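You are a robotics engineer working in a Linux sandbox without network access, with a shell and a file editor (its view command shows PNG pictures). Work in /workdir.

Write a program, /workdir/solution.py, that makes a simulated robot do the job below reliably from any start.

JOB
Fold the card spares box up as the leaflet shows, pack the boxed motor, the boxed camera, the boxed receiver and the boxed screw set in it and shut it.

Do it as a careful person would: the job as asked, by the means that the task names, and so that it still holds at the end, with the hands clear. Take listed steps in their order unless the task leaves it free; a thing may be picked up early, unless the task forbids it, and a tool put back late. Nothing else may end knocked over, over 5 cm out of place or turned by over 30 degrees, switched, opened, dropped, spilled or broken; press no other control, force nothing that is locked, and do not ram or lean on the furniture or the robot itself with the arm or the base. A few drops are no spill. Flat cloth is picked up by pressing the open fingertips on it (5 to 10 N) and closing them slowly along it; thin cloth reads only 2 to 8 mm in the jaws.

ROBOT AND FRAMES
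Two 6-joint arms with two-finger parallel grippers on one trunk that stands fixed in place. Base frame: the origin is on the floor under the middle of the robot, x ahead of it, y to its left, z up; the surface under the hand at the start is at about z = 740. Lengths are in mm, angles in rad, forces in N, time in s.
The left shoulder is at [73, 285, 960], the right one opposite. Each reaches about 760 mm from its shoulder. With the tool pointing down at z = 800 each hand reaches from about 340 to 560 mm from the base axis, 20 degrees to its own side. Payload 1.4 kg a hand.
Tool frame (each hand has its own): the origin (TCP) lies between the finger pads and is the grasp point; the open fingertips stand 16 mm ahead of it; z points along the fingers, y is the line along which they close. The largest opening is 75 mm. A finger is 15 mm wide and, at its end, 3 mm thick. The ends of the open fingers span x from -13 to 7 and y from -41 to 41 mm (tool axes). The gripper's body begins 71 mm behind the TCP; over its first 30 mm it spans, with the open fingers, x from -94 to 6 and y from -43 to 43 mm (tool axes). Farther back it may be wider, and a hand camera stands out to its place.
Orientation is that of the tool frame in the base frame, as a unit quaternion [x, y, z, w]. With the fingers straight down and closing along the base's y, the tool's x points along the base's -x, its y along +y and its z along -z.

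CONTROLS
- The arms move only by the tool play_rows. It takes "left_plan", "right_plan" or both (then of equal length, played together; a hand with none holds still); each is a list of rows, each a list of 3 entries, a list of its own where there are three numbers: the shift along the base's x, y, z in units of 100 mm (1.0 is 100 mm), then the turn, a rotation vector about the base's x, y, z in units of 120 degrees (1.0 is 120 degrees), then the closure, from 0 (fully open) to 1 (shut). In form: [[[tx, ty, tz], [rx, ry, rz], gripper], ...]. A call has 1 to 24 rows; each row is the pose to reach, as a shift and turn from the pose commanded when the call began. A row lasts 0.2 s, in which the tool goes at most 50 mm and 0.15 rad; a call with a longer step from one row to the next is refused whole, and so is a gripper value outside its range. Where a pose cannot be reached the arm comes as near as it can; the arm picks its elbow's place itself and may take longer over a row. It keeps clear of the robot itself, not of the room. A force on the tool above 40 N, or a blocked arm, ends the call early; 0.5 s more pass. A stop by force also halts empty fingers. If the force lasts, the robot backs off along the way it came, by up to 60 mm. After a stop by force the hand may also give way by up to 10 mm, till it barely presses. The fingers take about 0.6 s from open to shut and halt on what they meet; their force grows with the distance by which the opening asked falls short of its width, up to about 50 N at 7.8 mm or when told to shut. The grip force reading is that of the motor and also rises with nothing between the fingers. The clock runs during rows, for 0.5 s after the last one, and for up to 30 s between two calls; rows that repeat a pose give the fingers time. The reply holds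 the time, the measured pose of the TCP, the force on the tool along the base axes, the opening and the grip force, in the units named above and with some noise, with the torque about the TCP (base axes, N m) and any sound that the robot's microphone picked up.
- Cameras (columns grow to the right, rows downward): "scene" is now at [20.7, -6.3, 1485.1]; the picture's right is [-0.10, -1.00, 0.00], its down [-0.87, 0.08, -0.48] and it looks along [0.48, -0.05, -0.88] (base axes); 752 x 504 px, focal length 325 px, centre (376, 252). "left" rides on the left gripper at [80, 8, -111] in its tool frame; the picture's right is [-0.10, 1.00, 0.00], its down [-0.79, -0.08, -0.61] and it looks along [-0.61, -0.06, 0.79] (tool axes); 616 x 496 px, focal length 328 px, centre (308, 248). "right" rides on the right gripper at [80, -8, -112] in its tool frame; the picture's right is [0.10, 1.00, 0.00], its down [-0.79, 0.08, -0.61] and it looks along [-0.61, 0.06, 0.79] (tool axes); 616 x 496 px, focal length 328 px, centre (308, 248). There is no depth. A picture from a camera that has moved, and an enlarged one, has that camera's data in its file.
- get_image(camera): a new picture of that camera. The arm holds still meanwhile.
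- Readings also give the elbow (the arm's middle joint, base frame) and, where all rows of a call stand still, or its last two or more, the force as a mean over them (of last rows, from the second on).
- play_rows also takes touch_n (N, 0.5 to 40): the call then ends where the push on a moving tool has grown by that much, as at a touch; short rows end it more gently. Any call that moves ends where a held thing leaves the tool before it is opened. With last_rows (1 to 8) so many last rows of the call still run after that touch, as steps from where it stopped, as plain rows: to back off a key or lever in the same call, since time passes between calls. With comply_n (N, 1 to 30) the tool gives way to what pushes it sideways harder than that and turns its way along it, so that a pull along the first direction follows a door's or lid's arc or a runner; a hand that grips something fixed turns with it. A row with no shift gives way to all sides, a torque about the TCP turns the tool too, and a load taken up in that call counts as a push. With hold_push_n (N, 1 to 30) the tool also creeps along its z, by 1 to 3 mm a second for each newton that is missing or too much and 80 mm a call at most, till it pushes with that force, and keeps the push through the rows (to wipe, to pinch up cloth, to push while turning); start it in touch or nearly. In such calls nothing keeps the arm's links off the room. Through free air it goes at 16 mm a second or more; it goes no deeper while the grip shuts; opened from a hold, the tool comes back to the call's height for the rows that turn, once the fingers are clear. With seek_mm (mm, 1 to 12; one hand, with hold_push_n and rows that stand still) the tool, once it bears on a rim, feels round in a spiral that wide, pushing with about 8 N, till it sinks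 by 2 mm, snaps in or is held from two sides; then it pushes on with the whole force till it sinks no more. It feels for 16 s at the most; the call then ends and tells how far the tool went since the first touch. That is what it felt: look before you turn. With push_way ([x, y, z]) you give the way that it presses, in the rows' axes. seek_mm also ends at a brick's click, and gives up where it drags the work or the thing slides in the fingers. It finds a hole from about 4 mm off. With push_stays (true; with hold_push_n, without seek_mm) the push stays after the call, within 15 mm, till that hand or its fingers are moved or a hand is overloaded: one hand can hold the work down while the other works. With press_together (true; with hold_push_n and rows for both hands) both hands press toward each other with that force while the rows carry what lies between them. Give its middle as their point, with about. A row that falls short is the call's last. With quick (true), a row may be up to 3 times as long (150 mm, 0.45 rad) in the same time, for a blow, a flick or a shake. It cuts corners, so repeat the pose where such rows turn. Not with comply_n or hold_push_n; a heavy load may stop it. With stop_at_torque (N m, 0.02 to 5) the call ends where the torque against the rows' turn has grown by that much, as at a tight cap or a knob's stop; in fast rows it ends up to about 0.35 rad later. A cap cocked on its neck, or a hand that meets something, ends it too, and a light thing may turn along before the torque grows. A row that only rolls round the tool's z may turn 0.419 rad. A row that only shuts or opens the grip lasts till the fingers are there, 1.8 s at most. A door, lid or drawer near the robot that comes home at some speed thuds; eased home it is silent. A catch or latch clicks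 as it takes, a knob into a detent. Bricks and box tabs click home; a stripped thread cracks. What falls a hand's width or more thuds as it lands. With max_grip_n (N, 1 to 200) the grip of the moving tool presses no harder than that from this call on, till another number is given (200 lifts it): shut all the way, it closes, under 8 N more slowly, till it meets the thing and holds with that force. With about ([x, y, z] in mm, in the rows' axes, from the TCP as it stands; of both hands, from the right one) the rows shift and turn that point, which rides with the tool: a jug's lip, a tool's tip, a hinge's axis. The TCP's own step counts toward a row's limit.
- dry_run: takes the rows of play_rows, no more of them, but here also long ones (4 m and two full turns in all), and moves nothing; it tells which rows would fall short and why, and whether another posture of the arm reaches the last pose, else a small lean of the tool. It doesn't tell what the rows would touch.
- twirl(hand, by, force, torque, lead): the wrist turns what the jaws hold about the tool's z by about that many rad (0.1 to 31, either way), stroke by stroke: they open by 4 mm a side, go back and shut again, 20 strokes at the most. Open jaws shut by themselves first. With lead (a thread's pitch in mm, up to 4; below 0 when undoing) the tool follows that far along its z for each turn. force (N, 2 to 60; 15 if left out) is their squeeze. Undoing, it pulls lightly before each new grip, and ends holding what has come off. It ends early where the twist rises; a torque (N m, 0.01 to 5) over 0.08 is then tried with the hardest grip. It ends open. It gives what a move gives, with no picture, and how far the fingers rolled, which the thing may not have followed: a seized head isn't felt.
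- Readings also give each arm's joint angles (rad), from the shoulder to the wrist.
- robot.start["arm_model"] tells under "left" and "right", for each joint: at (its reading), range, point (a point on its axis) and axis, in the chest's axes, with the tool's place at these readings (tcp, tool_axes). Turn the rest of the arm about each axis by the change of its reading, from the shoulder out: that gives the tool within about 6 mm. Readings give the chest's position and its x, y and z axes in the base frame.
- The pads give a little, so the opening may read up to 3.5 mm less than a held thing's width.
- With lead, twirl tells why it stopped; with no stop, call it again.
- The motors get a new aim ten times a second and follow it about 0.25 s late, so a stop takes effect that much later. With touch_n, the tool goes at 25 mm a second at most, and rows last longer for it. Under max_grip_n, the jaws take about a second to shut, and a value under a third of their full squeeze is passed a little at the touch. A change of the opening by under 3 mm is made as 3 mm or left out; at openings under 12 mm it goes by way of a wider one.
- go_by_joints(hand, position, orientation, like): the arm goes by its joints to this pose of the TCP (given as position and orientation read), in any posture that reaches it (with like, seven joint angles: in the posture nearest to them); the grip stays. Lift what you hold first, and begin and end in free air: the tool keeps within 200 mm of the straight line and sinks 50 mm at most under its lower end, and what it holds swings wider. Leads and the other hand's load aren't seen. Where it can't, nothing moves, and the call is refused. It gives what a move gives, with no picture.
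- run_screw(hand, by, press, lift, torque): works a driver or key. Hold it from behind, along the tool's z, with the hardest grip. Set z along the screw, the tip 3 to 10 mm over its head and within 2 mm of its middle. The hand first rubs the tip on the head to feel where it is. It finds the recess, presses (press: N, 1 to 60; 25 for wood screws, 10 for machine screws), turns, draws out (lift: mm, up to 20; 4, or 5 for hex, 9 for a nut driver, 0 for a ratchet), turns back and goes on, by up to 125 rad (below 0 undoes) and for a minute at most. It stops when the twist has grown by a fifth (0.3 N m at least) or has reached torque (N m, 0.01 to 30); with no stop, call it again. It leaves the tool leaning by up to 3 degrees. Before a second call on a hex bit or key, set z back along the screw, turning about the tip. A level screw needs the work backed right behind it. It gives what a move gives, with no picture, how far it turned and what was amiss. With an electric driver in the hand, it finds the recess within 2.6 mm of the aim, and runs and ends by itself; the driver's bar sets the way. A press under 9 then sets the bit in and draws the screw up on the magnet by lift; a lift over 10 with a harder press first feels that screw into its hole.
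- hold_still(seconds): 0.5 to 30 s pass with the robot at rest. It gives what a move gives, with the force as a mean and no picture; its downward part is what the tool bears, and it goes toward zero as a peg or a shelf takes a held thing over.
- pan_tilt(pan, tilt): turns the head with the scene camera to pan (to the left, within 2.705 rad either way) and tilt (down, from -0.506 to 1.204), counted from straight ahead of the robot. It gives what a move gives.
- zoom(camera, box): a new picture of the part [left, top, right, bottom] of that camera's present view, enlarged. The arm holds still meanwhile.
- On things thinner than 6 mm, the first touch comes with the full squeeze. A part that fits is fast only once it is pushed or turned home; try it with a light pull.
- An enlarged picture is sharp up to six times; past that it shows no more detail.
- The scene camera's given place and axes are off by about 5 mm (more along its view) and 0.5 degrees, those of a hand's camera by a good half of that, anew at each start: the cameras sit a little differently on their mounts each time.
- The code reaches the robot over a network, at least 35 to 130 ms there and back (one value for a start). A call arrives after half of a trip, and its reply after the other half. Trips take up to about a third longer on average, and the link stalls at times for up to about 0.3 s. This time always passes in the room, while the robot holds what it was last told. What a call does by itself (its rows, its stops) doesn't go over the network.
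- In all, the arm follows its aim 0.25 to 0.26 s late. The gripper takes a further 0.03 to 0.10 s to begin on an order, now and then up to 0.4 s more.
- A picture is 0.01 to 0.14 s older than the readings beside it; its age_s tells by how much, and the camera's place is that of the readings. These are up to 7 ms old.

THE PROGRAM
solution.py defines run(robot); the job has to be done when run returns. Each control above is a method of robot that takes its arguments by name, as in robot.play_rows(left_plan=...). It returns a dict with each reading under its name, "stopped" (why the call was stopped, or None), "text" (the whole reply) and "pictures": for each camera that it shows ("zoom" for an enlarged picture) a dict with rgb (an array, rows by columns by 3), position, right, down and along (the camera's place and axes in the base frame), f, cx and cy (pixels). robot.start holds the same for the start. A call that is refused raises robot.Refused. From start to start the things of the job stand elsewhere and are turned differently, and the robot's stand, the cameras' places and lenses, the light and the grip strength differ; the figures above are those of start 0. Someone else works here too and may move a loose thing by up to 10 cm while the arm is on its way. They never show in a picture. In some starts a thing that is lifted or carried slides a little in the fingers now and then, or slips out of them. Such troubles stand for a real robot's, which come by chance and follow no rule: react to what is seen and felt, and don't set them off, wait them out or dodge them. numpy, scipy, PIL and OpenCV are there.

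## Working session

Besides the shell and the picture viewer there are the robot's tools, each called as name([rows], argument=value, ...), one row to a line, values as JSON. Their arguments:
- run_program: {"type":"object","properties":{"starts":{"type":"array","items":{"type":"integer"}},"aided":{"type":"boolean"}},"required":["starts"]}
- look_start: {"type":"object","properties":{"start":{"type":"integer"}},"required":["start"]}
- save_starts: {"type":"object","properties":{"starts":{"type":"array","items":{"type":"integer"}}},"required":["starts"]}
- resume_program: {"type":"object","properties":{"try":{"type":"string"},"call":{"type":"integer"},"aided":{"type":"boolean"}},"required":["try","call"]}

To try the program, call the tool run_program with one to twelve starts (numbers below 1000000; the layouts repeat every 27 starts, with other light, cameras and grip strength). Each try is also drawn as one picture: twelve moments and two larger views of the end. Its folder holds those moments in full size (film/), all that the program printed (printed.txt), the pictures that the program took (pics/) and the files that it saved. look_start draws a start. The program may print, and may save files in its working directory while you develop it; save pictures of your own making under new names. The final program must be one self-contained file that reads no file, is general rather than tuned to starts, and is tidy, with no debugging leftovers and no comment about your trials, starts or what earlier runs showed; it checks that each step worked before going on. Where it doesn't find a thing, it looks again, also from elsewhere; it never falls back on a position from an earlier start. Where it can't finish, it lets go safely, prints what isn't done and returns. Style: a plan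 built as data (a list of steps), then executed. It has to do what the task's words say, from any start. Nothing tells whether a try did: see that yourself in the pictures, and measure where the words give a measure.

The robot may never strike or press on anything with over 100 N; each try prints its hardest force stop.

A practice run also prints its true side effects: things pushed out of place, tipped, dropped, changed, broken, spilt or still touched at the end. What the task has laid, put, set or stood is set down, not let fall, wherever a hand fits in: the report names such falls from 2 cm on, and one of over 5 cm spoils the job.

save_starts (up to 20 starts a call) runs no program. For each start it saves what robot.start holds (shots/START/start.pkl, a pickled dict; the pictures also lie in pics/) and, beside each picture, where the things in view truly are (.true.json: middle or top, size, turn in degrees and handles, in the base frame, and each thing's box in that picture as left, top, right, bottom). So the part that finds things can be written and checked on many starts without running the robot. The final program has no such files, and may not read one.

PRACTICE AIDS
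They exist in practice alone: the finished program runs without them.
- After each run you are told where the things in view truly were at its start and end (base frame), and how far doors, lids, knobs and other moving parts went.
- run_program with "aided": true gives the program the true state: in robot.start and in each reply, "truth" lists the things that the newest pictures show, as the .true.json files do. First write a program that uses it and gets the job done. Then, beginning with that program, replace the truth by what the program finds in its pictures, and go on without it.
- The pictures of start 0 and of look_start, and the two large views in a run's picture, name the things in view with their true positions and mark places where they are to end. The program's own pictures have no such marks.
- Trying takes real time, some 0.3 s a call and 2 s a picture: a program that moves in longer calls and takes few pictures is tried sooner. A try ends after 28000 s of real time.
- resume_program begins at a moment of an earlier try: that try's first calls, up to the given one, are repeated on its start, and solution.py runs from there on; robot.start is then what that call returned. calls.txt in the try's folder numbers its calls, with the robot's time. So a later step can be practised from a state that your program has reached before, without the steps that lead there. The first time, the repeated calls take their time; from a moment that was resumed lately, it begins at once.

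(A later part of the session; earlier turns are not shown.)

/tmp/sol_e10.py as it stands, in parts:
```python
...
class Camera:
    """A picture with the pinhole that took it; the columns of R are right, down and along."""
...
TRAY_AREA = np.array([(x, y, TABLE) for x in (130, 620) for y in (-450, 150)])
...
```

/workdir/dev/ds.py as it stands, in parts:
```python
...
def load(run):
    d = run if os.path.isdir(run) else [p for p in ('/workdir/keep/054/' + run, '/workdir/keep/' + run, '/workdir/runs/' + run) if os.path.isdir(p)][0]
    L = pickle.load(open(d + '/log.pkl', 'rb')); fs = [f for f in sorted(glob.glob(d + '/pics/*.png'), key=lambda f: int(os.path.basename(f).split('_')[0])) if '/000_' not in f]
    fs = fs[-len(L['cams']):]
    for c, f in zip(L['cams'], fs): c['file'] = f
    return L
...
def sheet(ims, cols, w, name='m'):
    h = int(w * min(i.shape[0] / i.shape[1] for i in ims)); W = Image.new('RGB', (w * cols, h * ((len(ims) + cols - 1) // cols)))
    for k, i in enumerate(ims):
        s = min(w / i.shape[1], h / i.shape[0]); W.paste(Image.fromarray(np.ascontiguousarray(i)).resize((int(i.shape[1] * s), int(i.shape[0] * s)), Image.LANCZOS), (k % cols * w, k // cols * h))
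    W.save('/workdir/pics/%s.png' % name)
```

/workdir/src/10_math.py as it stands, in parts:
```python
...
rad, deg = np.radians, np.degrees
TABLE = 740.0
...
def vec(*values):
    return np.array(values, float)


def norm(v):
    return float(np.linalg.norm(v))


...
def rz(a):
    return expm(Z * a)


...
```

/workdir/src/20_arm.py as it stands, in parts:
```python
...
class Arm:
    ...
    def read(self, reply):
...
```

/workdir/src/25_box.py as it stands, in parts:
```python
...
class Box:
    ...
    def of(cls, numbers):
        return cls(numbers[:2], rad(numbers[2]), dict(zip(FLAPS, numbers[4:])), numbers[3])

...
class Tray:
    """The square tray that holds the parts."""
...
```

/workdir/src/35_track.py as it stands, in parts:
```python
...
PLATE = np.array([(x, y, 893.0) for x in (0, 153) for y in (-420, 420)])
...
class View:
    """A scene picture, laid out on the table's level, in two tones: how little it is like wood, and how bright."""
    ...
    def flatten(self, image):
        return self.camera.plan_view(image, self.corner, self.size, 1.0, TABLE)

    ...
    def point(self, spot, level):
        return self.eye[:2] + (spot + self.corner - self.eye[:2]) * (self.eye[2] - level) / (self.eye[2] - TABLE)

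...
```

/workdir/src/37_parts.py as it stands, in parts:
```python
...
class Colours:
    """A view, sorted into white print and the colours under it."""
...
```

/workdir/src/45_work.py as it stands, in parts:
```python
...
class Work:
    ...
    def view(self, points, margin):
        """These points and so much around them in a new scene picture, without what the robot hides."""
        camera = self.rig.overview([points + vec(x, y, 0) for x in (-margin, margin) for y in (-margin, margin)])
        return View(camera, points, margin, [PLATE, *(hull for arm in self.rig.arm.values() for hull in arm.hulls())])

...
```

run_program(starts=[240,241,242,252,256,264], aided=true)

```text
start 240: the program ran to its end; ended at 1264 s after 469 calls; force stops 0; side effects: none; picture: runs/087_start240/film.png
truly, at the start (base frame, mm): card spares box middle [415.0, 155.0, 741.0], turned -78.0 degrees; boxed motor middle [300.0, -114.0, 759.0], turned -91.0 degrees; card spares box inside top [417.0, 155.0, 743.0], turned -78.0 degrees; boxed camera middle [304.0, -204.0, 758.0], turned -84.0 degrees; boxed receiver middle [392.0, -111.0, 754.0], turned -91.0 degrees; boxed screw set middle [396.0, -201.0, 755.0], turned -83.0 degrees; order tray middle [348.0, -158.0, 745.0], turned -87.0 degrees; card spares box inner wall middle [268.0, 124.0, 741.0], turned to 0.0 degrees (shut 90.0, open 0.0); card spares box wall top middle [293.0, 129.0, 741.0], turned to -0.0 degrees (shut 90.0, open 0.0); card spares box front wall middle [318.0, 134.0, 741.0], turned to -0.0 degrees (shut 90.0, open 0.0); card spares box right front ear middle [340.0, 17.0, 741.0], turned to -0.0 degrees (shut 90.0, open 0.0); card spares box left front ear middle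 [291.0, 250.0, 741.0], turned to -0.0 degrees (shut 90.0, open 0.0); card spares box right side middle [440.0, 38.0, 741.0], turned to 0.0 degrees (shut 90.0, open 0.0); card spares box left side middle [391.0, 271.0, 741.0], turned to 0.0 degrees (shut 90.0, open 0.0); card spares box back wall middle [512.0, 175.0, 741.0], turned to -0.0 degrees (shut 90.0, open 0.0); card spares box right back ear middle [536.0, 59.0, 741.0], turned to 0.0 degrees (shut 90.0, open 0.0)
truly, at the end (base frame, mm): card spares box middle [357.0, 106.0, 742.0], turned -86.0 degrees; card spares box inside top [359.0, 107.0, 743.0], turned -86.0 degrees; boxed receiver middle [394.0, 149.0, 753.0], turned -86.0 degrees; card spares box left side middle [351.0, 203.0, 764.0], turned to 90.1 degrees (shut 90.0, open 0.0); card spares box left lid wing middle [356.0, 199.0, 767.0], turned to 87.8 degrees (shut 90.0, open 0.0); card spares box left back ear middle [426.0, 182.0, 764.0], turned to 89.4 degrees (shut 90.0, open 0.0); order tray middle [348.0, -157.0, 745.0], turned -87.0 degrees; card spares box wall top middle [284.0, 102.0, 786.0], turned to 95.1 degrees (shut 90.0, open 0.0); card spares box lid middle [364.0, 107.0, 784.0], turned to 94.6 degrees (shut 90.0, open 0.0); card spares box lid flap middle [291.0, 102.0, 763.0], turned to 83.3 degrees (shut 90.0, open 0.0); card spares box inner wall middle [287.0, 102.0, 764.0], turned to 85.5 degrees (shut 90.0, open 0.0); card spares box front wall middle [280.0, 101.0, 764.0], turned to 89.4 degrees (shut 90.0, open 0.0); landing pad middle [557.0, -313.0, 764.0], its own corners [[566.0, -319.0, 741.0], [483.0, -225.0, 750.0], [546.0, -262.0, 830.0], [661.0, -427.0, 741.0]], 19% lying open; card spares box back wall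 middle [434.0, 112.0, 764.0], turned to 87.3 degrees (shut 90.0, open 0.0); card spares box right front ear middle [288.0, 34.0, 764.0], turned to 89.6 degrees (shut 90.0, open 0.0); card spares box right back ear middle [435.0, 40.0, 764.0], turned to 89.4 degrees (shut 90.0, open 0.0)
truly, parts that move: card spares box inner wall turns from 90 (shut) to 0 (open) degrees: 0 at the start, 0 to 108.3 on the way, 85.5 at the end; card spares box wall top turns from 90 (shut) to 0 (open) degrees: -0 at the start, -0 to 97.8 on the way, 95.1 at the end; card spares box front wall turns from 90 (shut) to 0 (open) degrees: -0 at the start, -0 to 97.5 on the way, 89.4 at the end; card spares box right front ear turns from 90 (shut) to 0 (open) degrees: -0 at the start, -24.2 to 155.9 on the way, 89.6 at the end; card spares box left front ear turns from 90 (shut) to 0 (open) degrees: -0 at the start, -20.9 to 134.1 on the way, 89.6 at the end; card spares box right side turns from 90 (shut) to 0 (open) degrees: 0 at the start, 0 to 146.3 on the way, 89.8 at the end; card spares box left side turns from 90 (shut) to 0 (open) degrees: 0 at the start, 0 to 145.2 on the way, 90.1 at the end; card spares box back wall turns from 90 (shut) to 0 (open) degrees: -0 at the start, -0 to 90.7 on the way, 87.3 at the end

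start 241: the program ran to its end; ended at 1216 s after 468 calls; force stops 0; side effects: none; picture: runs/087_start241/film.png
truly, at the start (base frame, mm): card spares box middle [390.0, 115.0, 741.0], turned -105.0 degrees; boxed motor middle [301.0, -103.0, 759.0], turned -93.0 degrees; card spares box inside top [391.0, 115.0, 743.0], turned -105.0 degrees; boxed camera middle [302.0, -193.0, 758.0], turned -86.0 degrees; boxed receiver middle [393.0, -104.0, 754.0], turned -93.0 degrees; boxed screw set middle [394.0, -194.0, 755.0], turned -86.0 degrees; card spares box right front ear middle [261.0, 26.0, 741.0], turned to -0.0 degrees (shut 90.0, open 0.0); card spares box front wall middle [294.0, 140.0, 741.0], turned to -0.0 degrees (shut 90.0, open 0.0); card spares box wall top middle [269.0, 147.0, 741.0], turned to -0.0 degrees (shut 90.0, open 0.0); card spares box inner wall middle [244.0, 153.0, 741.0], turned to 0.0 degrees (shut 90.0, open 0.0); order tray middle [348.0, -148.0, 745.0], turned -89.0 degrees; card spares box right side middle [360.0, 0.0, 741.0], turned to 0.0 degrees (shut 90.0, open 0.0); card spares box left front ear middle [321.0, 256.0, 741.0], turned to -0.0 degrees (shut 90.0, open 0.0); card spares box right back ear middle [455.0, -25.0, 741.0], turned to 0.0 degrees (shut 90.0, open 0.0); card spares box back wall middle [486.0, 90.0, 741.0], turned to -0.0 degrees (shut 90.0, open 0.0); card spares box left side middle [420.0, 231.0, 741.0], turned to 0.0 degrees (shut 90.0, open 0.0)
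truly, at the end (base frame, mm): card spares box middle [344.0, 107.0, 742.0], turned -81.0 degrees; boxed motor middle [318.0, 143.0, 758.0], turned -82.0 degrees; card spares box inside top [346.0, 107.0, 743.0], turned -81.0 degrees; boxed receiver middle [377.0, 152.0, 753.0], turned -82.0 degrees; boxed screw set middle [388.0, 76.0, 754.0], turned -81.0 degrees; card spares box left lid wing middle [335.0, 199.0, 767.0], turned to 88.4 degrees (shut 90.0, open 0.0); card spares box left side middle [330.0, 202.0, 764.0], turned to 89.8 degrees (shut 90.0, open 0.0); card spares box left front ear middle [262.0, 163.0, 764.0], turned to 89.6 degrees (shut 90.0, open 0.0); card spares box left back ear middle [406.0, 188.0, 764.0], turned to 89.4 degrees (shut 90.0, open 0.0); card spares box lid middle [351.0, 108.0, 784.0], turned to 94.4 degrees (shut 90.0, open 0.0); card spares box wall top middle [272.0, 96.0, 786.0], turned to 95.1 degrees (shut 90.0, open 0.0); card spares box lid flap middle [279.0, 97.0, 764.0], turned to 83.5 degrees (shut 90.0, open 0.0); card spares box inner wall middle [275.0, 96.0, 764.0], turned to 85.4 degrees (shut 90.0, open 0.0); order tray middle [348.0, -148.0, 745.0], turned -89.0 degrees; card spares box front wall middle [268.0, 96.0, 764.0], turned to 89.4 degrees (shut 90.0, open 0.0); card spares box back wall middle [421.0, 118.0, 764.0], turned to 87.3 degrees (shut 90.0, open 0.0)
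truly, parts that move: card spares box right front ear turns from 90 (shut) to 0 (open) degrees: -0 at the start, -27.3 to 156.5 on the way, 89.6 at the end; card spares box front wall turns from 90 (shut) to 0 (open) degrees: -0 at the start, -0 to 94.1 on the way, 89.4 at the end; card spares box wall top turns from 90 (shut) to 0 (open) degrees: -0 at the start, -0 to 97.8 on the way, 95.1 at the end; card spares box inner wall turns from 90 (shut) to 0 (open) degrees: 0 at the start, 0 to 109.4 on the way, 85.4 at the end; card spares box right side turns from 90 (shut) to 0 (open) degrees: 0 at the start, -0.1 to 147.4 on the way, 89.8 at the end; card spares box left front ear turns from 90 (shut) to 0 (open) degrees: -0 at the start, -21.1 to 135.5 on the way, 89.6 at the end; card spares box right back ear turns from 90 (shut) to 0 (open) degrees: 0 at the start, -27.8 to 161.2 on the way, 89.4 at the end; card spares box back wall turns from 90 (shut) to 0 (open) degrees: -0 at the start, -0 to 90.6 on the way, 87.3 at the end

start 242: the program ran to its end; ended at 1196 s after 452 calls; force stops 0; side effects: none; picture: runs/087_start242/film.png
truly, at the start (base frame, mm): card spares box middle [423.0, 204.0, 741.0], turned -96.0 degrees; boxed motor middle [345.0, -73.0, 759.0], turned -100.0 degrees; card spares box inside top [425.0, 204.0, 743.0], turned -96.0 degrees; boxed camera middle [335.0, -162.0, 758.0], turned -92.0 degrees; boxed receiver middle [436.0, -85.0, 754.0], turned -100.0 degrees; boxed screw set middle [426.0, -174.0, 755.0], turned -92.0 degrees; card spares box front wall middle [324.0, 215.0, 741.0], turned to -0.0 degrees (shut 90.0, open 0.0); card spares box wall top middle [299.0, 218.0, 741.0],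 turned to -0.0 degrees (shut 90.0, open 0.0); card spares box inner wall middle [273.0, 220.0, 741.0], turned to 0.0 degrees (shut 90.0, open 0.0); card spares box right front ear middle [309.0, 97.0, 741.0], turned to -0.0 degrees (shut 90.0, open 0.0); card spares box right side middle [410.0, 86.0, 741.0], turned to 0.0 degrees (shut 90.0, open 0.0); card spares box left front ear middle [335.0, 333.0, 741.0], turned to -0.0 degrees (shut 90.0, open 0.0); card spares box left side middle [436.0, 323.0, 741.0], turned to 0.0 degrees (shut 90.0, open 0.0); card spares box back wall middle [522.0, 194.0, 741.0], turned to -0.0 degrees (shut 90.0, open 0.0); order tray middle [386.0, -124.0, 745.0], turned -96.0 degrees; card spares box right back ear middle [508.0, 75.0, 741.0], turned to 0.0 degrees (shut 90.0, open 0.0)
truly, at the end (base frame, mm): card spares box middle [343.0, 136.0, 742.0], turned -79.0 degrees; card spares box inside top [345.0, 136.0, 743.0], turned -79.0 degrees; boxed receiver middle [374.0, 181.0, 753.0], turned -79.0 degrees; card spares box left lid wing middle [329.0, 228.0, 769.0], turned to 87.8 degrees (shut 90.0, open 0.0); card spares box left side middle [325.0, 231.0, 764.0], turned to 90.1 degrees (shut 90.0, open 0.0); card spares box left back ear middle [402.0, 220.0, 764.0], turned to 89.4 degrees (shut 90.0, open 0.0); card spares box left front ear middle [258.0, 189.0, 764.0], turned to 89.6 degrees (shut 90.0, open 0.0); card spares box lid middle [350.0, 138.0, 787.0], turned to 92.8 degrees (shut 90.0, open 0.0); card spares box wall top middle [271.0, 122.0, 786.0], turned to 95.1 degrees (shut 90.0, open 0.0); card spares box lid flap middle [279.0, 123.0, 768.0], turned to 85.2 degrees (shut 90.0, open 0.0); card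 spares box inner wall middle [274.0, 123.0, 764.0], turned to 85.5 degrees (shut 90.0, open 0.0); card spares box front wall middle [268.0, 121.0, 764.0], turned to 89.5 degrees (shut 90.0, open 0.0); card spares box back wall middle [419.0, 151.0, 764.0], turned to 87.2 degrees (shut 90.0, open 0.0); order tray middle [386.0, -123.0, 745.0], turned -96.0 degrees; card spares box right front ear middle [284.0, 55.0, 764.0], turned to 89.6 degrees (shut 90.0, open 0.0); card spares box right back ear middle [429.0, 81.0, 764.0], turned to 89.4 degrees (shut 90.0, open 0.0)
truly, parts that move: card spares box front wall turns from 90 (shut) to 0 (open) degrees: -0 at the start, -0 to 97.6 on the way, 89.5 at the end; card spares box wall top turns from 90 (shut) to 0 (open) degrees: -0 at the start, -0 to 97.7 on the way, 95.1 at the end; card spares box inner wall turns from 90 (shut) to 0 (open) degrees: 0 at the start, 0 to 109.4 on the way, 85.5 at the end; card spares box right front ear turns from 90 (shut) to 0 (open) degrees: -0 at the start, -27.1 to 159 on the way, 89.6 at the end; card spares box right side turns from 90 (shut) to 0 (open) degrees: 0 at the start, 0 to 147.3 on the way, 89.8 at the end; card spares box left front ear turns from 90 (shut) to 0 (open) degrees: -0 at the start, -22.1 to 141.9 on the way, 89.6 at the end; card spares box left side turns from 90 (shut) to 0 (open) degrees: 0 at the start, 0 to 145.6 on the way, 90.1 at the end; card spares box back wall turns from 90 (shut) to 0 (open) degrees: -0 at the start, -0 to 90.6 on the way, 87.2 at the end

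start 252: the program ran to its end; ended at 29 s after 46 calls; force stops 0; side effects: none; picture: runs/087_start252/film.png
truly, at the start (base frame, mm): card spares box middle [368.0, 89.0, 741.0], turned -88.0 degrees; boxed motor middle [225.0, -135.0, 759.0], turned -100.0 degrees; card spares box inside top [369.0, 89.0, 743.0], turned -88.0 degrees; boxed camera middle [215.0, -224.0, 758.0], turned -93.0 degrees; boxed receiver middle [316.0, -147.0, 754.0], turned -100.0 degrees; boxed screw set middle [306.0, -236.0, 755.0], turned -92.0 degrees; card spares box right front ear middle [271.0, -34.0, 741.0], turned to -0.0 degrees (shut 90.0, open 0.0); card spares box front wall middle [269.0, 85.0, 741.0], turned to -0.0 degrees (shut 90.0, open 0.0); card spares box wall top middle [243.0, 84.0, 741.0], turned to -0.0 degrees (shut 90.0, open 0.0); card spares box inner wall middle [217.0, 83.0, 741.0], turned to 0.0 degrees (shut 90.0, open 0.0); card spares box right side middle [373.0, -30.0, 741.0], turned to 0.0 degrees (shut 90.0, open 0.0); order tray middle [265.0, -185.0, 745.0], turned -96.0 degrees; landing pad middle [507.0, -363.0, 764.0], its own corners [[516.0, -369.0, 741.0], [433.0, -275.0, 750.0], [496.0, -312.0, 830.0], [611.0, -477.0, 741.0]], 19% lying open; card spares box left front ear middle [261.0, 204.0, 741.0], turned to -0.0 degrees (shut 90.0, open 0.0); card spares box right back ear middle [471.0, -26.0, 741.0], turned to 0.0 degrees (shut 90.0, open 0.0); card spares box back wall middle [467.0, 93.0, 741.0], turned to -0.0 degrees (shut 90.0, open 0.0)
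truly, at the end (base frame, mm): card spares box middle [368.0, 89.0, 741.0], turned -88.0 degrees; boxed motor middle [225.0, -135.0, 759.0], turned -100.0 degrees; card spares box inside top [369.0, 89.0, 743.0], turned -88.0 degrees; boxed camera middle [215.0, -224.0, 758.0], turned -93.0 degrees; boxed receiver middle [316.0, -147.0, 754.0], turned -100.0 degrees; boxed screw set middle [306.0, -236.0, 755.0], turned -92.0 degrees; order tray middle [265.0, -185.0, 745.0], turned -96.0 degrees; card spares box left front ear middle [261.0, 204.0, 741.0], turned to -0.0 degrees (shut 90.0, open 0.0); card spares box left side middle [363.0, 208.0, 741.0], turned to 0.0 degrees (shut 90.0, open 0.0); landing pad middle [507.0, -363.0, 764.0], its own corners [[516.0, -369.0, 741.0], [433.0, -275.0, 750.0], [496.0, -312.0, 830.0], [611.0, -477.0, 741.0]], 19% lying open; card spares box left back ear middle [461.0, 212.0, 741.0], turned to 0.0 degrees (shut 90.0, open 0.0); card spares box front wall middle [269.0, 85.0, 741.0], turned to -0.0 degrees (shut 90.0, open 0.0); card spares box wall top middle [243.0, 84.0, 741.0], turned to -0.0 degrees (shut 90.0, open 0.0); blue club t-shirt middle [542.0, 526.0, 779.0], its own corners (two of the hem, then the upper outer ends) [[547.0, 607.0, 746.0], [565.0, 531.0, 745.0], [444.0, 510.0, 745.0], [615.0, 587.0, 747.0]], the middle of its top edge [489.0, 434.0, 746.0], 17% lying open; card spares box inner wall middle [217.0, 83.0, 741.0], turned to 0.0 degrees (shut 90.0, open 0.0); shirt tub middle [532.0, 535.0, 782.0], turned 180.0 degrees
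truly, parts that move: card spares box right front ear turns from 90 (shut) to 0 (open) degrees: -0 at the start, -0 to -0 on the way, -0 at the end; card spares box front wall turns from 90 (shut) to 0 (open) degrees: -0 at the start, -0 to -0 on the way, -0 at the end; card spares box wall top turns from 90 (shut) to 0 (open) degrees: -0 at the start, -0 to -0 on the way, -0 at the end; card spares box inner wall turns from 90 (shut) to 0 (open) degrees: 0 at the start, 0 to 0 on the way, 0 at the end; card spares box right side turns from 90 (shut) to 0 (open) degrees: 0 at the start, 0 to 0 on the way, 0 at the end; card spares box left front ear turns from 90 (shut) to 0 (open) degrees: -0 at the start, -0 to -0 on the way, -0 at the end; card spares box right back ear turns from 90 (shut) to 0 (open) degrees: 0 at the start, 0 to 0 on the way, 0 at the end; card spares box back wall turns from 90 (shut) to 0 (open) degrees: -0 at the start, -0 to -0 on the way, -0 at the end
find the blank and the tray: the flat blank and the tray are not both to be seen
find the blank and the tray: the flat blank and the tray are not both to be seen
find the blank and the tray: the flat blank and the tray are not both to be seen

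start 256: the program ran to its end; ended at 1223 s after 468 calls; force stops 0; side effects: none; picture: runs/087_start256/film.png
truly, at the start (base frame, mm): card spares box middle [395.0, 168.0, 741.0], turned -79.0 degrees; boxed motor middle [300.0, -57.0, 759.0], turned -91.0 degrees; card spares box inside top [396.0, 168.0, 743.0], turned -79.0 degrees; boxed camera middle [304.0, -147.0, 758.0], turned -84.0 degrees; boxed receiver middle [392.0, -55.0, 754.0], turned -91.0 degrees; boxed screw set middle [396.0, -145.0, 755.0], turned -83.0 degrees; card spares box front wall middle [297.0, 150.0, 741.0], turned to -0.0 degrees (shut 90.0, open 0.0); card spares box wall top middle [272.0, 145.0, 741.0], turned to -0.0 degrees (shut 90.0, open 0.0); card spares box inner wall middle [247.0, 140.0, 741.0], turned to 0.0 degrees (shut 90.0, open 0.0); card spares box right front ear middle [317.0, 32.0, 741.0], turned to -0.0 degrees (shut 90.0, open 0.0); card spares box right side middle [417.0, 51.0, 741.0], turned to 0.0 degrees (shut 90.0, open 0.0); card spares box left front ear middle [272.0, 266.0, 741.0], turned to -0.0 degrees (shut 90.0, open 0.0); card spares box left side middle [372.0, 285.0, 741.0], turned to 0.0 degrees (shut 90.0, open 0.0); order tray middle [348.0, -101.0, 745.0], turned -87.0 degrees; card spares box back wall middle [492.0, 187.0, 741.0], turned to -0.0 degrees (shut 90.0, open 0.0); card spares box right back ear middle [513.0, 70.0, 741.0], turned to 0.0 degrees (shut 90.0, open 0.0)
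truly, at the end (base frame, mm): card spares box middle [369.0, 159.0, 742.0], turned -79.0 degrees; boxed motor middle [341.0, 194.0, 758.0], turned -79.0 degrees; card spares box inside top [371.0, 159.0, 743.0], turned -79.0 degrees; boxed receiver middle [396.0, 202.0, 753.0], turned -79.0 degrees; boxed screw set middle [412.0, 129.0, 754.0], turned -79.0 degrees; card spares box left lid wing middle [355.0, 251.0, 770.0], turned to 87.8 degrees (shut 90.0, open 0.0); card spares box left side middle [350.0, 254.0, 764.0], turned to 89.9 degrees (shut 90.0, open 0.0); card spares box left back ear middle [427.0, 243.0, 764.0], turned to 89.4 degrees (shut 90.0, open 0.0); card spares box wall top middle [297.0, 145.0, 786.0], turned to 95.1 degrees (shut 90.0, open 0.0); card spares box lid middle [376.0, 160.0, 787.0], turned to 92.6 degrees (shut 90.0, open 0.0); card spares box lid flap middle [305.0, 146.0, 769.0], turned to 85.4 degrees (shut 90.0, open 0.0); card spares box inner wall middle [300.0, 145.0, 764.0], turned to 85.4 degrees (shut 90.0, open 0.0); card spares box front wall middle [294.0, 144.0, 764.0], turned to 89.4 degrees (shut 90.0, open 0.0); card spares box back wall middle [445.0, 174.0, 764.0], turned to 87.1 degrees (shut 90.0, open 0.0); order tray middle [348.0, -101.0, 745.0], turned -87.0 degrees; landing pad middle [558.0, -263.0, 764.0], its own corners [[566.0, -269.0, 741.0], [483.0, -175.0, 750.0], [546.0, -212.0, 830.0], [661.0, -377.0, 741.0]], 19% lying open
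truly, parts that move: card spares box front wall turns from 90 (shut) to 0 (open) degrees: -0 at the start, -0 to 95.8 on the way, 89.4 at the end; card spares box wall top turns from 90 (shut) to 0 (open) degrees: -0 at the start, -0 to 97.5 on the way, 95.1 at the end; card spares box inner wall turns from 90 (shut) to 0 (open) degrees: 0 at the start, 0 to 109.6 on the way, 85.4 at the end; card spares box right front ear turns from 90 (shut) to 0 (open) degrees: -0 at the start, -24.6 to 156.2 on the way, 89.6 at the end; card spares box right side turns from 90 (shut) to 0 (open) degrees: 0 at the start, 0 to 146.5 on the way, 89.8 at the end; card spares box left front ear turns from 90 (shut) to 0 (open) degrees: -0 at the start, -19.4 to 140.7 on the way, 89.6 at the end; card spares box left side turns from 90 (shut) to 0 (open) degrees: 0 at the start, 0 to 144.6 on the way, 89.9 at the end; card spares box back wall turns from 90 (shut) to 0 (open) degrees: -0 at the start, -0 to 90.7 on the way, 87.1 at the end

start 264: the program ran to its end; ended at 1235 s after 463 calls; force stops 0; side effects: none; picture: runs/087_start264/film.png
truly, at the start (base frame, mm): card spares box middle [414.0, 203.0, 741.0], turned -99.0 degrees; boxed motor middle [284.0, -38.0, 759.0], turned -101.0 degrees; card spares box inside top [416.0, 202.0, 743.0], turned -99.0 degrees; boxed camera middle [273.0, -127.0, 758.0], turned -93.0 degrees; boxed receiver middle [375.0, -51.0, 754.0], turned -101.0 degrees; boxed screw set middle [364.0, -141.0, 755.0], turned -93.0 degrees; order tray middle [324.0, -89.0, 745.0], turned -97.0 degrees; card spares box front wall middle [316.0, 218.0, 741.0], turned to -0.0 degrees (shut 90.0, open 0.0); card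 spares box wall top middle [290.0, 223.0, 741.0], turned to -0.0 degrees (shut 90.0, open 0.0); card spares box inner wall middle [265.0, 227.0, 741.0], turned to 0.0 degrees (shut 90.0, open 0.0); card spares box left front ear middle [333.0, 336.0, 741.0], turned to -0.0 degrees (shut 90.0, open 0.0); card spares box right front ear middle [294.0, 101.0, 741.0], turned to -0.0 degrees (shut 90.0, open 0.0); card spares box left side middle [433.0, 320.0, 741.0], turned to 0.0 degrees (shut 90.0, open 0.0); card spares box right side middle [395.0, 85.0, 741.0], turned to 0.0 degrees (shut 90.0, open 0.0); card spares box back wall middle [512.0, 187.0, 741.0], turned to -0.0 degrees (shut 90.0, open 0.0); card spares box left back ear middle [530.0, 304.0, 741.0], turned to 0.0 degrees (shut 90.0, open 0.0)
truly, at the end (base frame, mm): card spares box middle [360.0, 180.0, 742.0], turned -75.0 degrees; card spares box inside top [361.0, 180.0, 743.0], turned -75.0 degrees; boxed receiver middle [386.0, 227.0, 753.0], turned -75.0 degrees; card spares box left lid wing middle [340.0, 270.0, 767.0], turned to 87.7 degrees (shut 90.0, open 0.0); card spares box left side middle [334.0, 273.0, 764.0], turned to 90.2 degrees (shut 90.0, open 0.0); card spares box left front ear middle [271.0, 226.0, 764.0], turned to 89.6 degrees (shut 90.0, open 0.0); card spares box left back ear middle [412.0, 267.0, 764.0], turned to 89.4 degrees (shut 90.0, open 0.0); card spares box wall top middle [289.0, 160.0, 786.0], turned to 95.1 degrees (shut 90.0, open 0.0); card spares box lid middle [367.0, 182.0, 784.0], turned to 94.6 degrees (shut 90.0, open 0.0); card spares box lid flap middle [296.0, 162.0, 763.0], turned to 83.3 degrees (shut 90.0, open 0.0); card spares box inner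 wall middle [292.0, 161.0, 764.0], turned to 85.5 degrees (shut 90.0, open 0.0); card spares box front wall middle [286.0, 159.0, 764.0], turned to 89.4 degrees (shut 90.0, open 0.0); card spares box back wall middle [435.0, 200.0, 764.0], turned to 87.3 degrees (shut 90.0, open 0.0); card spares box right front ear middle [307.0, 95.0, 764.0], turned to 89.6 degrees (shut 90.0, open 0.0); card spares box right back ear middle [449.0, 130.0, 764.0], turned to 89.4 degrees (shut 90.0, open 0.0); card spares box right lid wing middle [389.0, 92.0, 767.0], turned to 87.6 degrees (shut 90.0, open 0.0)
truly, parts that move: card spares box front wall turns from 90 (shut) to 0 (open) degrees: -0 at the start, -0 to 96.7 on the way, 89.4 at the end; card spares box wall top turns from 90 (shut) to 0 (open) degrees: -0 at the start, -0 to 97.8 on the way, 95.1 at the end; card spares box inner wall turns from 90 (shut) to 0 (open) degrees: 0 at the start, 0 to 108.2 on the way, 85.5 at the end; card spares box left front ear turns from 90 (shut) to 0 (open) degrees: -0 at the start, -23.8 to 143.1 on the way, 89.6 at the end; card spares box right front ear turns from 90 (shut) to 0 (open) degrees: -0 at the start, -26.9 to 150.7 on the way, 89.6 at the end; card spares box left side turns from 90 (shut) to 0 (open) degrees: 0 at the start, 0 to 146.2 on the way, 90.2 at the end; card spares box right side turns from 90 (shut) to 0 (open) degrees: 0 at the start, 0 to 147.3 on the way, 89.8 at the end; card spares box back wall turns from 90 (shut) to 0 (open) degrees: -0 at the start, -0 to 90.7 on the way, 87.3 at the end
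```

```bash
cd /workdir; export OMP_NUM_THREADS=1 OPENBLAS_NUM_THREADS=1; mkdir -p keep/087; cp -r runs/087_* keep/087/
for s in 240 241 242 256 264; do echo $s $(grep -o "top=[0-9]*\|^MARK [a-z ]* [12] \|FAILED.*" runs/087_start$s/out.txt | tail -n 30 | sed 's/top=//' | tr '\n' ' '); done; grep -h "FAILED\|#" runs/087_start2[46]*/out.txt runs/087_start256/out.txt | grep -v "heard: click" | cut -c1-150 | head; python3 dev/m.py 087_start252 3 600 /pics/000_scene.png 1-8; sed -n '/^def blank_corners/,$p' src/40_calib.py; sed -n 1,13p src/40_calib.py
```

```text
240 0 0 0 0 1 1 80 95 95 95 95 95 93 92 91 91 90 90 88 89 87 87 87 87 87 86 85 85 85 95
241 0 0 0 1 1 76 95 95 94 94 94 92 92 91 90 89 88 88 87 86 86 86 86 86 84 83 82 82 82 95
242 0 0 0 0 1 1 80 95 94 94 94 92 92 90 90 89 89 88 88 86 86 86 86 86 85 85 84 84 84 95
256 0 1 1 81 86 86 86 86 86 85 85 84 84 83 83 82 82 81 81 81 81 81 80 80 80 80 95
264 0 0 0 0 1 1 77 95 94 94 94 93 92 92 90 89 88 88 87 87 86 86 86 86 86 85 84 84 84 95
/workdir/runs/087_start252 6 (1800, 804)
def blank_corners(middle, angle, margin=25):
    grown = OUTLINE + margin * np.sign(OUTLINE)
    return np.c_[grown, np.zeros(len(grown))] @ rz(angle).T + vec(*middle, TABLE)


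def find_blank(rig):
    """The flat blank, or None; levels the scene camera on it."""
    middle, angle = search_blank(rig.overview(WORKPLACE))
    fitted, _, hits = fit_camera(rig.overview(blank_corners(middle, angle)), middle, angle)
    if hits < 250:
        return None
    rig.scene = rig.scene.placed(fitted.p, fitted.R)
    return Box(middle, angle)


def viewpoint(arm, target, pitch, swing, roll):
    """A pose with these wrist angles from which the hand camera sees target, or None."""
    toward = unit((target - arm.base) * vec(1, 1, 0))
    R = rz(np.arctan2(toward[1], toward[0])) @ ry(rad(pitch)) @ rz(rad(swing)) @ rx(rad(roll)) @ TOOL_AT_ZERO
    sight = R @ arm.mount[1] @ unit([0, -0.22, 1])
    offset = R @ (arm.mount[0] - TCP_TO_TIP)
    if sight[2] > -0.35:
        return None
    tip = target - sight * (105 + offset[2]) / -sight[2] - offset
    for retreat in range(0, 200, 15):
        q = arm.joints(tip - retreat * toward, R)
        if slack(q) > 0.15 and q[2] > rad(42):
            return tip - retreat * toward, R, 0.0
    return None


def fit_arm(arm, views):
    """Adapt the arm's errors to views of (joint readings, camera pose, covariance); their misfits."""
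    whiteners = []
    for q, p, _, covariance in views:
        _, _, points, axes = chain(arm.hand, q)
        play = np.c_[axes, np.cross(axes, p - points)].T * rad([0.1, 0.04, 0.05, 0.1, 0.1, 0.1])
        floor = np.diag(np.r_[rad([0.05] * 3), 0.2, 0.2, 0.2] ** 2)
        whiteners.append(np.linalg.inv(np.linalg.cholesky(covariance + play @ play.T + floor)))

    def misfits(x):
        rows = []
        for (q, p, R, _), whitener in zip(views, whiteners):
            lens_p, lens_R = arm.lens(q, arm.ERROR_MEAN + x * arm.ERROR_SPREAD)
            rows.append(whitener @ np.r_[logm(lens_R @ R.T), lens_p - p])
        return np.array(rows)

    x = (arm.error - arm.ERROR_MEAN) / arm.ERROR_SPREAD
    x = least_squares(lambda x: np.r_[misfits(x).ravel(), x], x, loss="soft_l1", f_scale=2.0, max_nfev=15).x
    arm.error = arm.ERROR_MEAN + x * arm.ERROR_SPREAD
    return np.sqrt(np.mean(misfits(x) ** 2, 1))


def calibrate(rig, hand, blank):
    """Look at the flat blank from several sides to learn where the fingertips truly are."""
    arm, views, middle, angle = rig.arm[hand], [], blank.middle, blank.heading
    arm.error = arm.ERROR_MEAN.copy()
    for angles in CALIBRATION_VIEWS:
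        pose = viewpoint(arm, blank.at(10, 0, 0), *angles)
        if pose is None:
            continue
        rig.travel({hand: pose})
        picture = rig.look(hand)
        camera, covariance, hits = fit_camera(picture, middle, angle)
        if len(views) < 3 or hits < 150:
            searched = fit_camera(search_camera(picture, arm.pose()[0], middle, angle), middle, angle)
            camera, covariance, hits = max((camera, covariance, hits), searched, key=lambda fit: fit[2])
        if hits > 110 and np.sqrt(covariance.diagonal()[3:].max()) < 3:
            views.append((arm.q, camera.p, camera.R, covariance))
            misfit = fit_arm(arm, views)
            if len(views) >= 8:
                break
    park(rig, [hand])
    if len(views) < 5 or np.median(misfit) > 2.5:
        raise Failed("the %s hand's camera could not be set against the blank" % hand)
    dbg(hand, "misfit", misfit)




def survey(work):
    """Find the blank and the tray, turning the head if need be, and set both hands against the blank."""
    rig = work.rig
    park(rig)
    for pan in (None, 0.2, -0.2):
        if pan:
            rig.turn_head(pan)
        blank = find_blank(rig)
        work.tray = blank and Colours(work.view(TRAY_AREA, 0)).tray()
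        if work.tray:
            break
    else:
        raise Failed("the flat blank and the tray are not both to be seen")
    work.box = work.seen = blank
    for hand in HANDS:
        calibrate(rig, hand, blank)
        work.look()
        if norm(work.box.middle - blank.middle) > 6 or abs(work.box.heading - blank.heading) > rad(2):
            raise Failed("the blank did not stay where it was")
    work.finished.add("survey")
# ---------------------------------------------------------------- finding the blank, calibrating the arms

# Wrist pitch, swing and roll (degrees) of the views from which a hand looks at the blank.
CALIBRATION_VIEWS = [(85, 0, 0), (75, 25, 60), (55, -15, 100), (95, -25, 45), (60, 0, 0), (95, 25, -45),
                     (55, 15, -100), (75, -25, -60), (90, 0, -90), (70, 20, 0), (90, 0, 90), (70, -20, 0)]
WORKPLACE = np.array([(x, y, TABLE) for x in (120, 820) for y in (-250, 500)])
TRAY_AREA = np.array([(x, y, TABLE) for x in (130, 620) for y in (-450, 150)])


def rest_pose(hand):
    return vec(300, 345 * SIDE[hand], 985), ry(rad(-12)) @ DOWN, 0.0
```

View /workdir/pics/m.png

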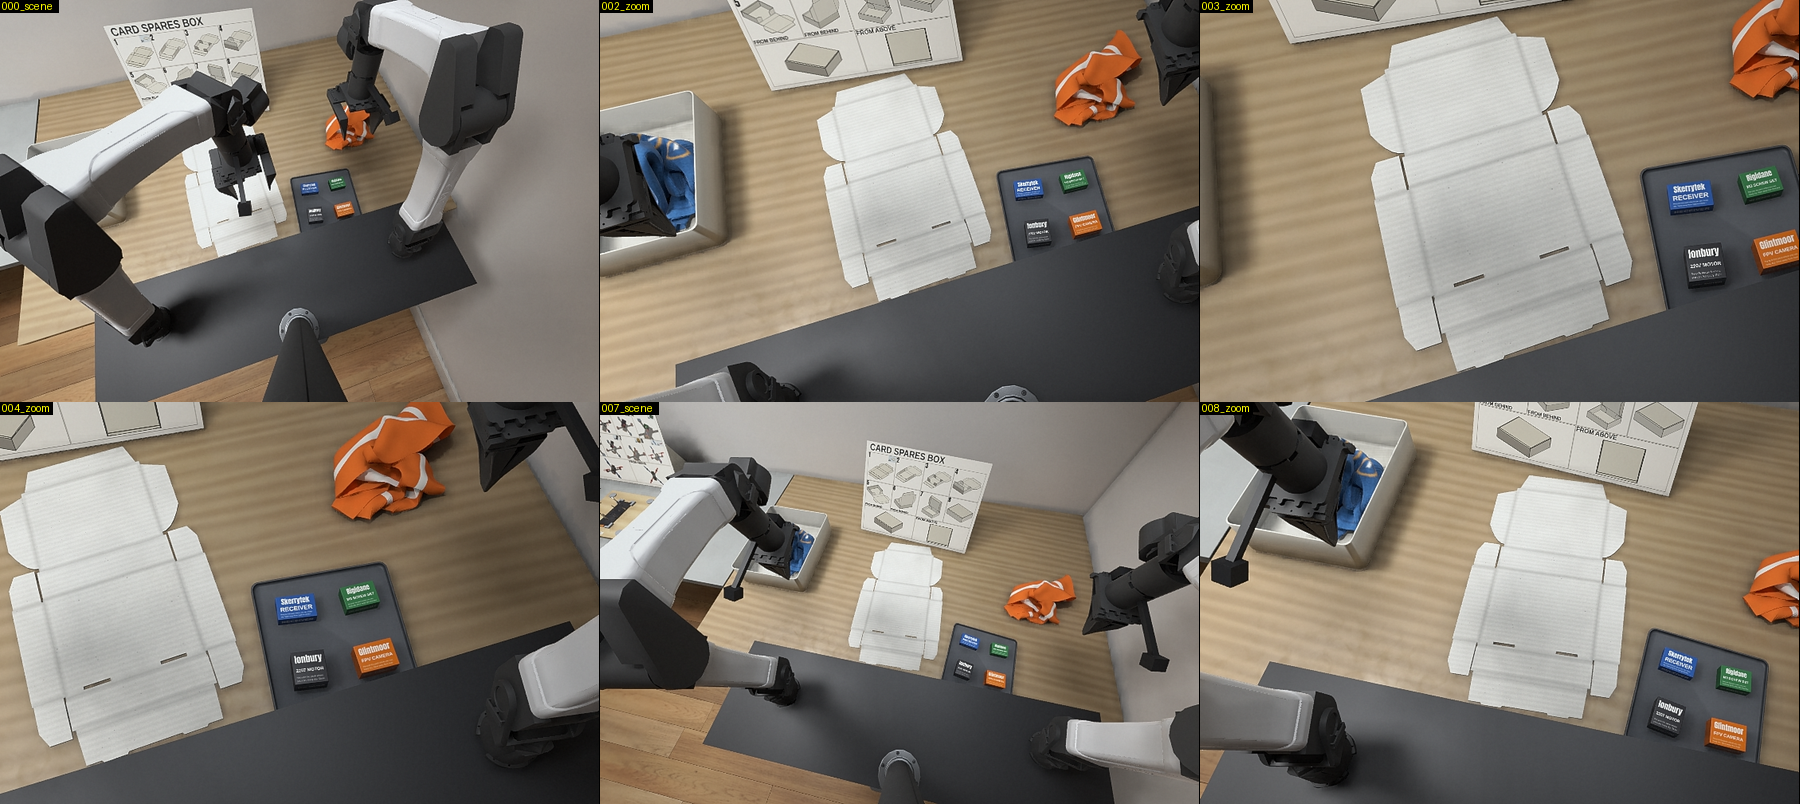

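```bash
cd /workdir; export OMP_NUM_THREADS=1 OPENBLAS_NUM_THREADS=1; sed -n '/^class Colours/,$p' src/37_parts.py; cat dev/tray.py | head -20; ls shots | wc -l; ls keep
```

```text
class Colours:
    """A view, sorted into white print and the colours under it."""

    def __init__(self, view):
        self.view = view
        level = view.flatten(np.log(cv2.GaussianBlur(view.camera.rgb.astype(np.float32), (0, 0), 0.6) + 8))
        bare = cv2.morphologyEx(level, cv2.MORPH_OPEN, disc(11))
        red, green, blue = np.moveaxis(bare, 2, 0)
        bright = np.percentile(red[view.free > 0.5], 90)
        self.dark = ramp(bright - bare.max(2), 0.3, 0.55) * ramp(-np.ptp(bare, axis=2), -0.42, -0.27)
        self.print = ramp((level - bare)[..., :2].min(2) + (level - bare)[..., 2], 0.5, 1.1) * view.free
        self.lettering = cv2.blur(self.print, (7, 7))
        redder, warmer = (tone - np.clip(np.percentile(tone[view.free > 0.5], 75), *wood)
                          for tone, wood in ((red - green, (0.16, 0.24)), (red - blue, (0.44, 0.58))))
        orange = (ramp(redder, 0.06, 0.14) * ramp(warmer, 0.03, 0.17)).astype(np.float32)
        self.share = {"blue": ramp(blue - red, 0.25, 0.55), "green": ramp(green - np.maximum(red, blue), 0.08, 0.25),
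                      "orange": cv2.morphologyEx(orange, cv2.MORPH_CLOSE, disc(17)), "black": self.dark}
        self.slopes = np.stack(np.gradient(cv2.GaussianBlur(bare, (0, 0), 0.9), axis=(0, 1)), 2) * view.free[..., None, None]

    def pick(self, image, spots):
        rows, cols = np.moveaxis(np.clip(np.round(spots).astype(int), 0, self.view.size - 1), -1, 0)
        return image[rows, cols]

    def tray(self):
        """The dark square, or None."""
        scale, half, best = 2, 80, (0.0, None)
        dark = (np.maximum.reduce(list(self.share.values())) - 0.5) * self.view.free
        seen = np.pad(cv2.resize(dark, None, fx=1 / scale, fy=1 / scale, interpolation=cv2.INTER_AREA), half)
        offsets = scale * (np.stack(np.mgrid[:2 * half + 1, :2 * half + 1], -1) - half)
        for heading in rad(np.arange(-44, 45, 1.5)):
            out = np.abs(offsets @ rz(heading)[:2, :2]).max(2) - 1.01 * Tray.HALF
            template = -np.sign(out) * (np.abs(out) < 14) / np.sum(np.abs(out) < 14)
            _, score, _, (col, row) = cv2.minMaxLoc(cv2.matchTemplate(seen, template.astype(np.float32), cv2.TM_CCORR))
            if 2 * score > best[0]:
                best = 2 * score, Tray(self.view.point(scale * (vec(row, col) + 0.25), TABLE + 6), heading)
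        return best[1] if best[0] > 0.45 else None

    def likeness(self, colour, part, shifts):
        """How well a part, shifted so, lies on edges and covers print on its colour."""
        corners = part.corners()
        spots = self.view.spots(corners)
        facing = ((self.view.eye - corners) @ rz(part.heading) * np.sign(BLOCK - (0, 0, 0.5))) > 0
        shown = BLOCK_EDGES[(facing[BLOCK_EDGES[:, 0]] & facing[BLOCK_EDGES[:, 1]]).any(1)]
        ways = spots[shown[:, 1]] - spots[shown[:, 0]]
        lengths = np.linalg.norm(ways, axis=1) + 1e-6
        along = spots[shown[:, 0], None] + np.linspace(0.1, 0.9, 9)[:, None] * ways[:, None]
        slopes = self.pick(self.slopes, along + shifts[:, None, None])
        across = np.linalg.norm(np.einsum("senic,ei->senc", slopes, ways[:, ::-1] * (1, -1) / lengths[:, None]), axis=3)
        edges = np.mean(across / (across + 0.06), 2) @ lengths / lengths.sum()
        grid = (np.array(list(np.ndindex(7, 7))) + 0.5) / 7
        top = spots[1] + grid @ (spots[[5, 3]] - spots[1]) + shifts[:, None]
        share = self.pick(self.share[colour], top)
        lettered = np.mean(share * self.pick(self.lettering, top), 1)
        hull = cv2.convexHull(spots.astype(np.float32))[:, 0]
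        rim = np.r_[hull, (hull + np.roll(hull, 1, 0)) / 2] - spots.mean(0)
        beyond = spots.mean(0) + rim * (1 + 9 / np.linalg.norm(rim, axis=1, keepdims=True)) + shifts[:, None]
        spill = 0.0 if colour == "black" else self.pick(self.share[colour], beyond).mean(1)
        return edges + 0.4 * share.mean(1) + np.minimum(lettered, 0.3) - spill

    def settle(self, colour, part, turns, reach, step):
        shifts = step * (np.array(list(np.ndindex(2 * reach + 1, 2 * reach + 1))) - reach)
        tried = [part._replace(heading=part.heading + rad(turn)) for turn in turns]
        scores = np.array([self.likeness(colour, turned, shifts) for turned in tried])
        turn, shift = np.unravel_index(scores.argmax(), scores.shape)
        return scores.max(), tried[turn]._replace(middle=part.middle + 0.97 * shifts[shift])

    def candidates(self, kind, count):
        """Where there is most print on a small patch of the part's colour."""
        share = self.share[kind.colour] * self.view.free
        printed = share * (0.15 + self.print)
        hint = cv2.GaussianBlur(printed, (0, 0), 11) - cv2.GaussianBlur(printed, (0, 0), 35)
        if kind.colour != "black":
            hint *= ramp(-cv2.GaussianBlur(share, (0, 0), 35, borderType=cv2.BORDER_REFLECT), -0.5, -0.3)
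        for _ in range(count):
            _, _, _, (col, row) = cv2.minMaxLoc(hint)
            cv2.circle(hint, (col, row), 48, -1, -1)
            yield self.view.point(vec(row, col), PART_LEVEL + kind.size[2])

    def part(self, kind, last, handled):
        """The best match for a part and its score. It is likely at its last place, and lies flat unless it has been handled."""
        (length, width, height), found = kind.size, []
        lies = {(width, length, height): 0, (height, length, width): 0.05, (height, width, length): 0.08}
        for middle in [*self.candidates(kind, 5), *([last.middle] if last else [])]:
            for size, doubt in lies.items():
                _, part = self.settle(kind.colour, Part(middle, 0.0, size), range(-90, 90, 6), 7, 2.0)
                score, part = self.settle(kind.colour, part, range(-4, 5), 3, 0.7)
                stayed = bool(last) and norm(part.middle - last.middle) < 12
                found.append((score - doubt * (1 if handled else 5) + 0.15 * stayed, part))
        return max(found, key=lambda match: match[0])
"""tray.py RUN: in which step the tray moved"""
import pickle,glob,sys,numpy as np
for d in sorted(glob.glob('/workdir/runs/%s*/log.pkl'%sys.argv[1])):
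    L=pickle.load(open(d,'rb')); marks=sorted((s['n'],k) for k,s in L['states'].items()); last=None
    for r in L['log']:
        for t in r.get('truth') or []:
            if t['name']=='order tray':
                now=np.array([*t['centre'][:2],t['yaw']])
                if last is not None and np.abs(now-last).max()>2.5: print(d.split('/')[-2],r['n'],[k for n,k in marks if n<r['n']][-1:],last,now)
                last=now
27
044_start1
048_start1
054
055
056
057
058
060
062
064
065
066
067
068
069
070
071
073
079
081
082
083
084
085
086
087
50_fold_052.py
solution_073.py
solution_081.py
solution_082_clean.py
src_048
src_056
src_061
src_066
src_068
src_069
src_070
src_071
src_073
src_079
src_081
src_082
src_086
x059_start27
```

```bash
cd /workdir; export OMP_NUM_THREADS=1 OPENBLAS_NUM_THREADS=1; cat > dev/t1.py <<'EOF'
"""tray finder on the kept survey pictures"""
import sys
exec(open('/workdir/dev/ds.py').read())
def camera_of(f):
    j = json.load(open(f[:-3] + 'json')); j['rgb'] = np.asarray(Image.open(f).convert('RGB')); return Camera.of(j)
def survey_views():
    seen = set()
    for f in sorted(glob.glob('/workdir/keep/0[6-9]*/*/pics/004_zoom.png'), reverse=True):
        n = int(f.split('start')[1].split('/')[0])
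        if n in seen or not os.path.exists(f[:-3] + 'json'): continue
        seen.add(n); yield n, View(camera_of(f), TRAY_AREA, 0, [PLATE])
def true_tray(n):
    t = json.load(open(glob.glob('/workdir/shots/%d/**/*scene.true.json' % (n % 27), recursive=True)[0])); t = t['things'] if isinstance(t, dict) else t
    return next(a for a in t if a['name'] == 'order tray')
def scores(c):
    scale, half, best = 2, 80, (0.0, None)
    dark = (np.maximum.reduce(list(c.share.values())) - 0.5) * c.view.free
    seen = np.pad(cv2.resize(dark, None, fx=1 / scale, fy=1 / scale, interpolation=cv2.INTER_AREA), half)
    offsets = scale * (np.stack(np.mgrid[:2 * half + 1, :2 * half + 1], -1) - half)
    for heading in rad(np.arange(-44, 45, 1.5)):
        out = np.abs(offsets @ rz(heading)[:2, :2]).max(2) - 1.01 * Tray.HALF
        template = -np.sign(out) * (np.abs(out) < 14) / np.sum(np.abs(out) < 14)
        _, score, _, (col, row) = cv2.minMaxLoc(cv2.matchTemplate(seen, template.astype(np.float32), cv2.TM_CCORR))
        if 2 * score > best[0]: best = 2 * score, Tray(c.view.point(scale * (vec(row, col) + 0.25), TABLE + 6), heading)
    return best, dark
if __name__ == '__main__':
    R = []
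    for n, v in survey_views():
        c = Colours(v); (s, t), dark = scores(c); T = true_tray(n)
        R.append((s, n, n % 27, norm(t.middle - T['centre'][:2]), (deg(t.heading) - T['yaw'] + 45) % 90 - 45, np.dstack([(255 * (dark + 0.5)).astype(np.uint8)] * 3), v.flatten(v.camera.rgb)))
    R.sort(key=lambda r: r[0]); print(len(R), ' '.join('%.2f:%d(%d) e%.0f,%.0f' % r[:5] for r in R[:24])); print('median', R[len(R) // 2][0], 'worst err', max(r[3] for r in R))
    sheet([r[6] for r in R[:4]] + [r[5] for r in R[:4]], 4, 450)
EOF
python3 dev/t1.py
```

```text
88 0.41:252(9) e3,-2 0.49:11(11) e7,0 0.49:25(25) e6,0 0.53:236(20) e4,1 0.55:9(9) e7,-0 0.56:226(10) e14,0 0.59:128(20) e13,-0 0.59:109(1) e8,0 0.60:13(13) e6,1 0.62:31(4) e8,1 0.62:20(20) e5,-0 0.63:118(10) e4,0 0.64:37(10) e15,0 0.64:10(10) e4,0 0.66:14(14) e8,0 0.66:111(3) e4,-2 0.66:225(9) e12,-0 0.68:233(17) e4,-0 0.69:117(9) e14,-0 0.70:139(4) e12,-0 0.70:122(14) e4,0 0.71:108(0) e4,0 0.72:221(5) e5,0 0.72:119(11) e6,0
median 0.8368152379989624 worst err 19.011398738678736
```

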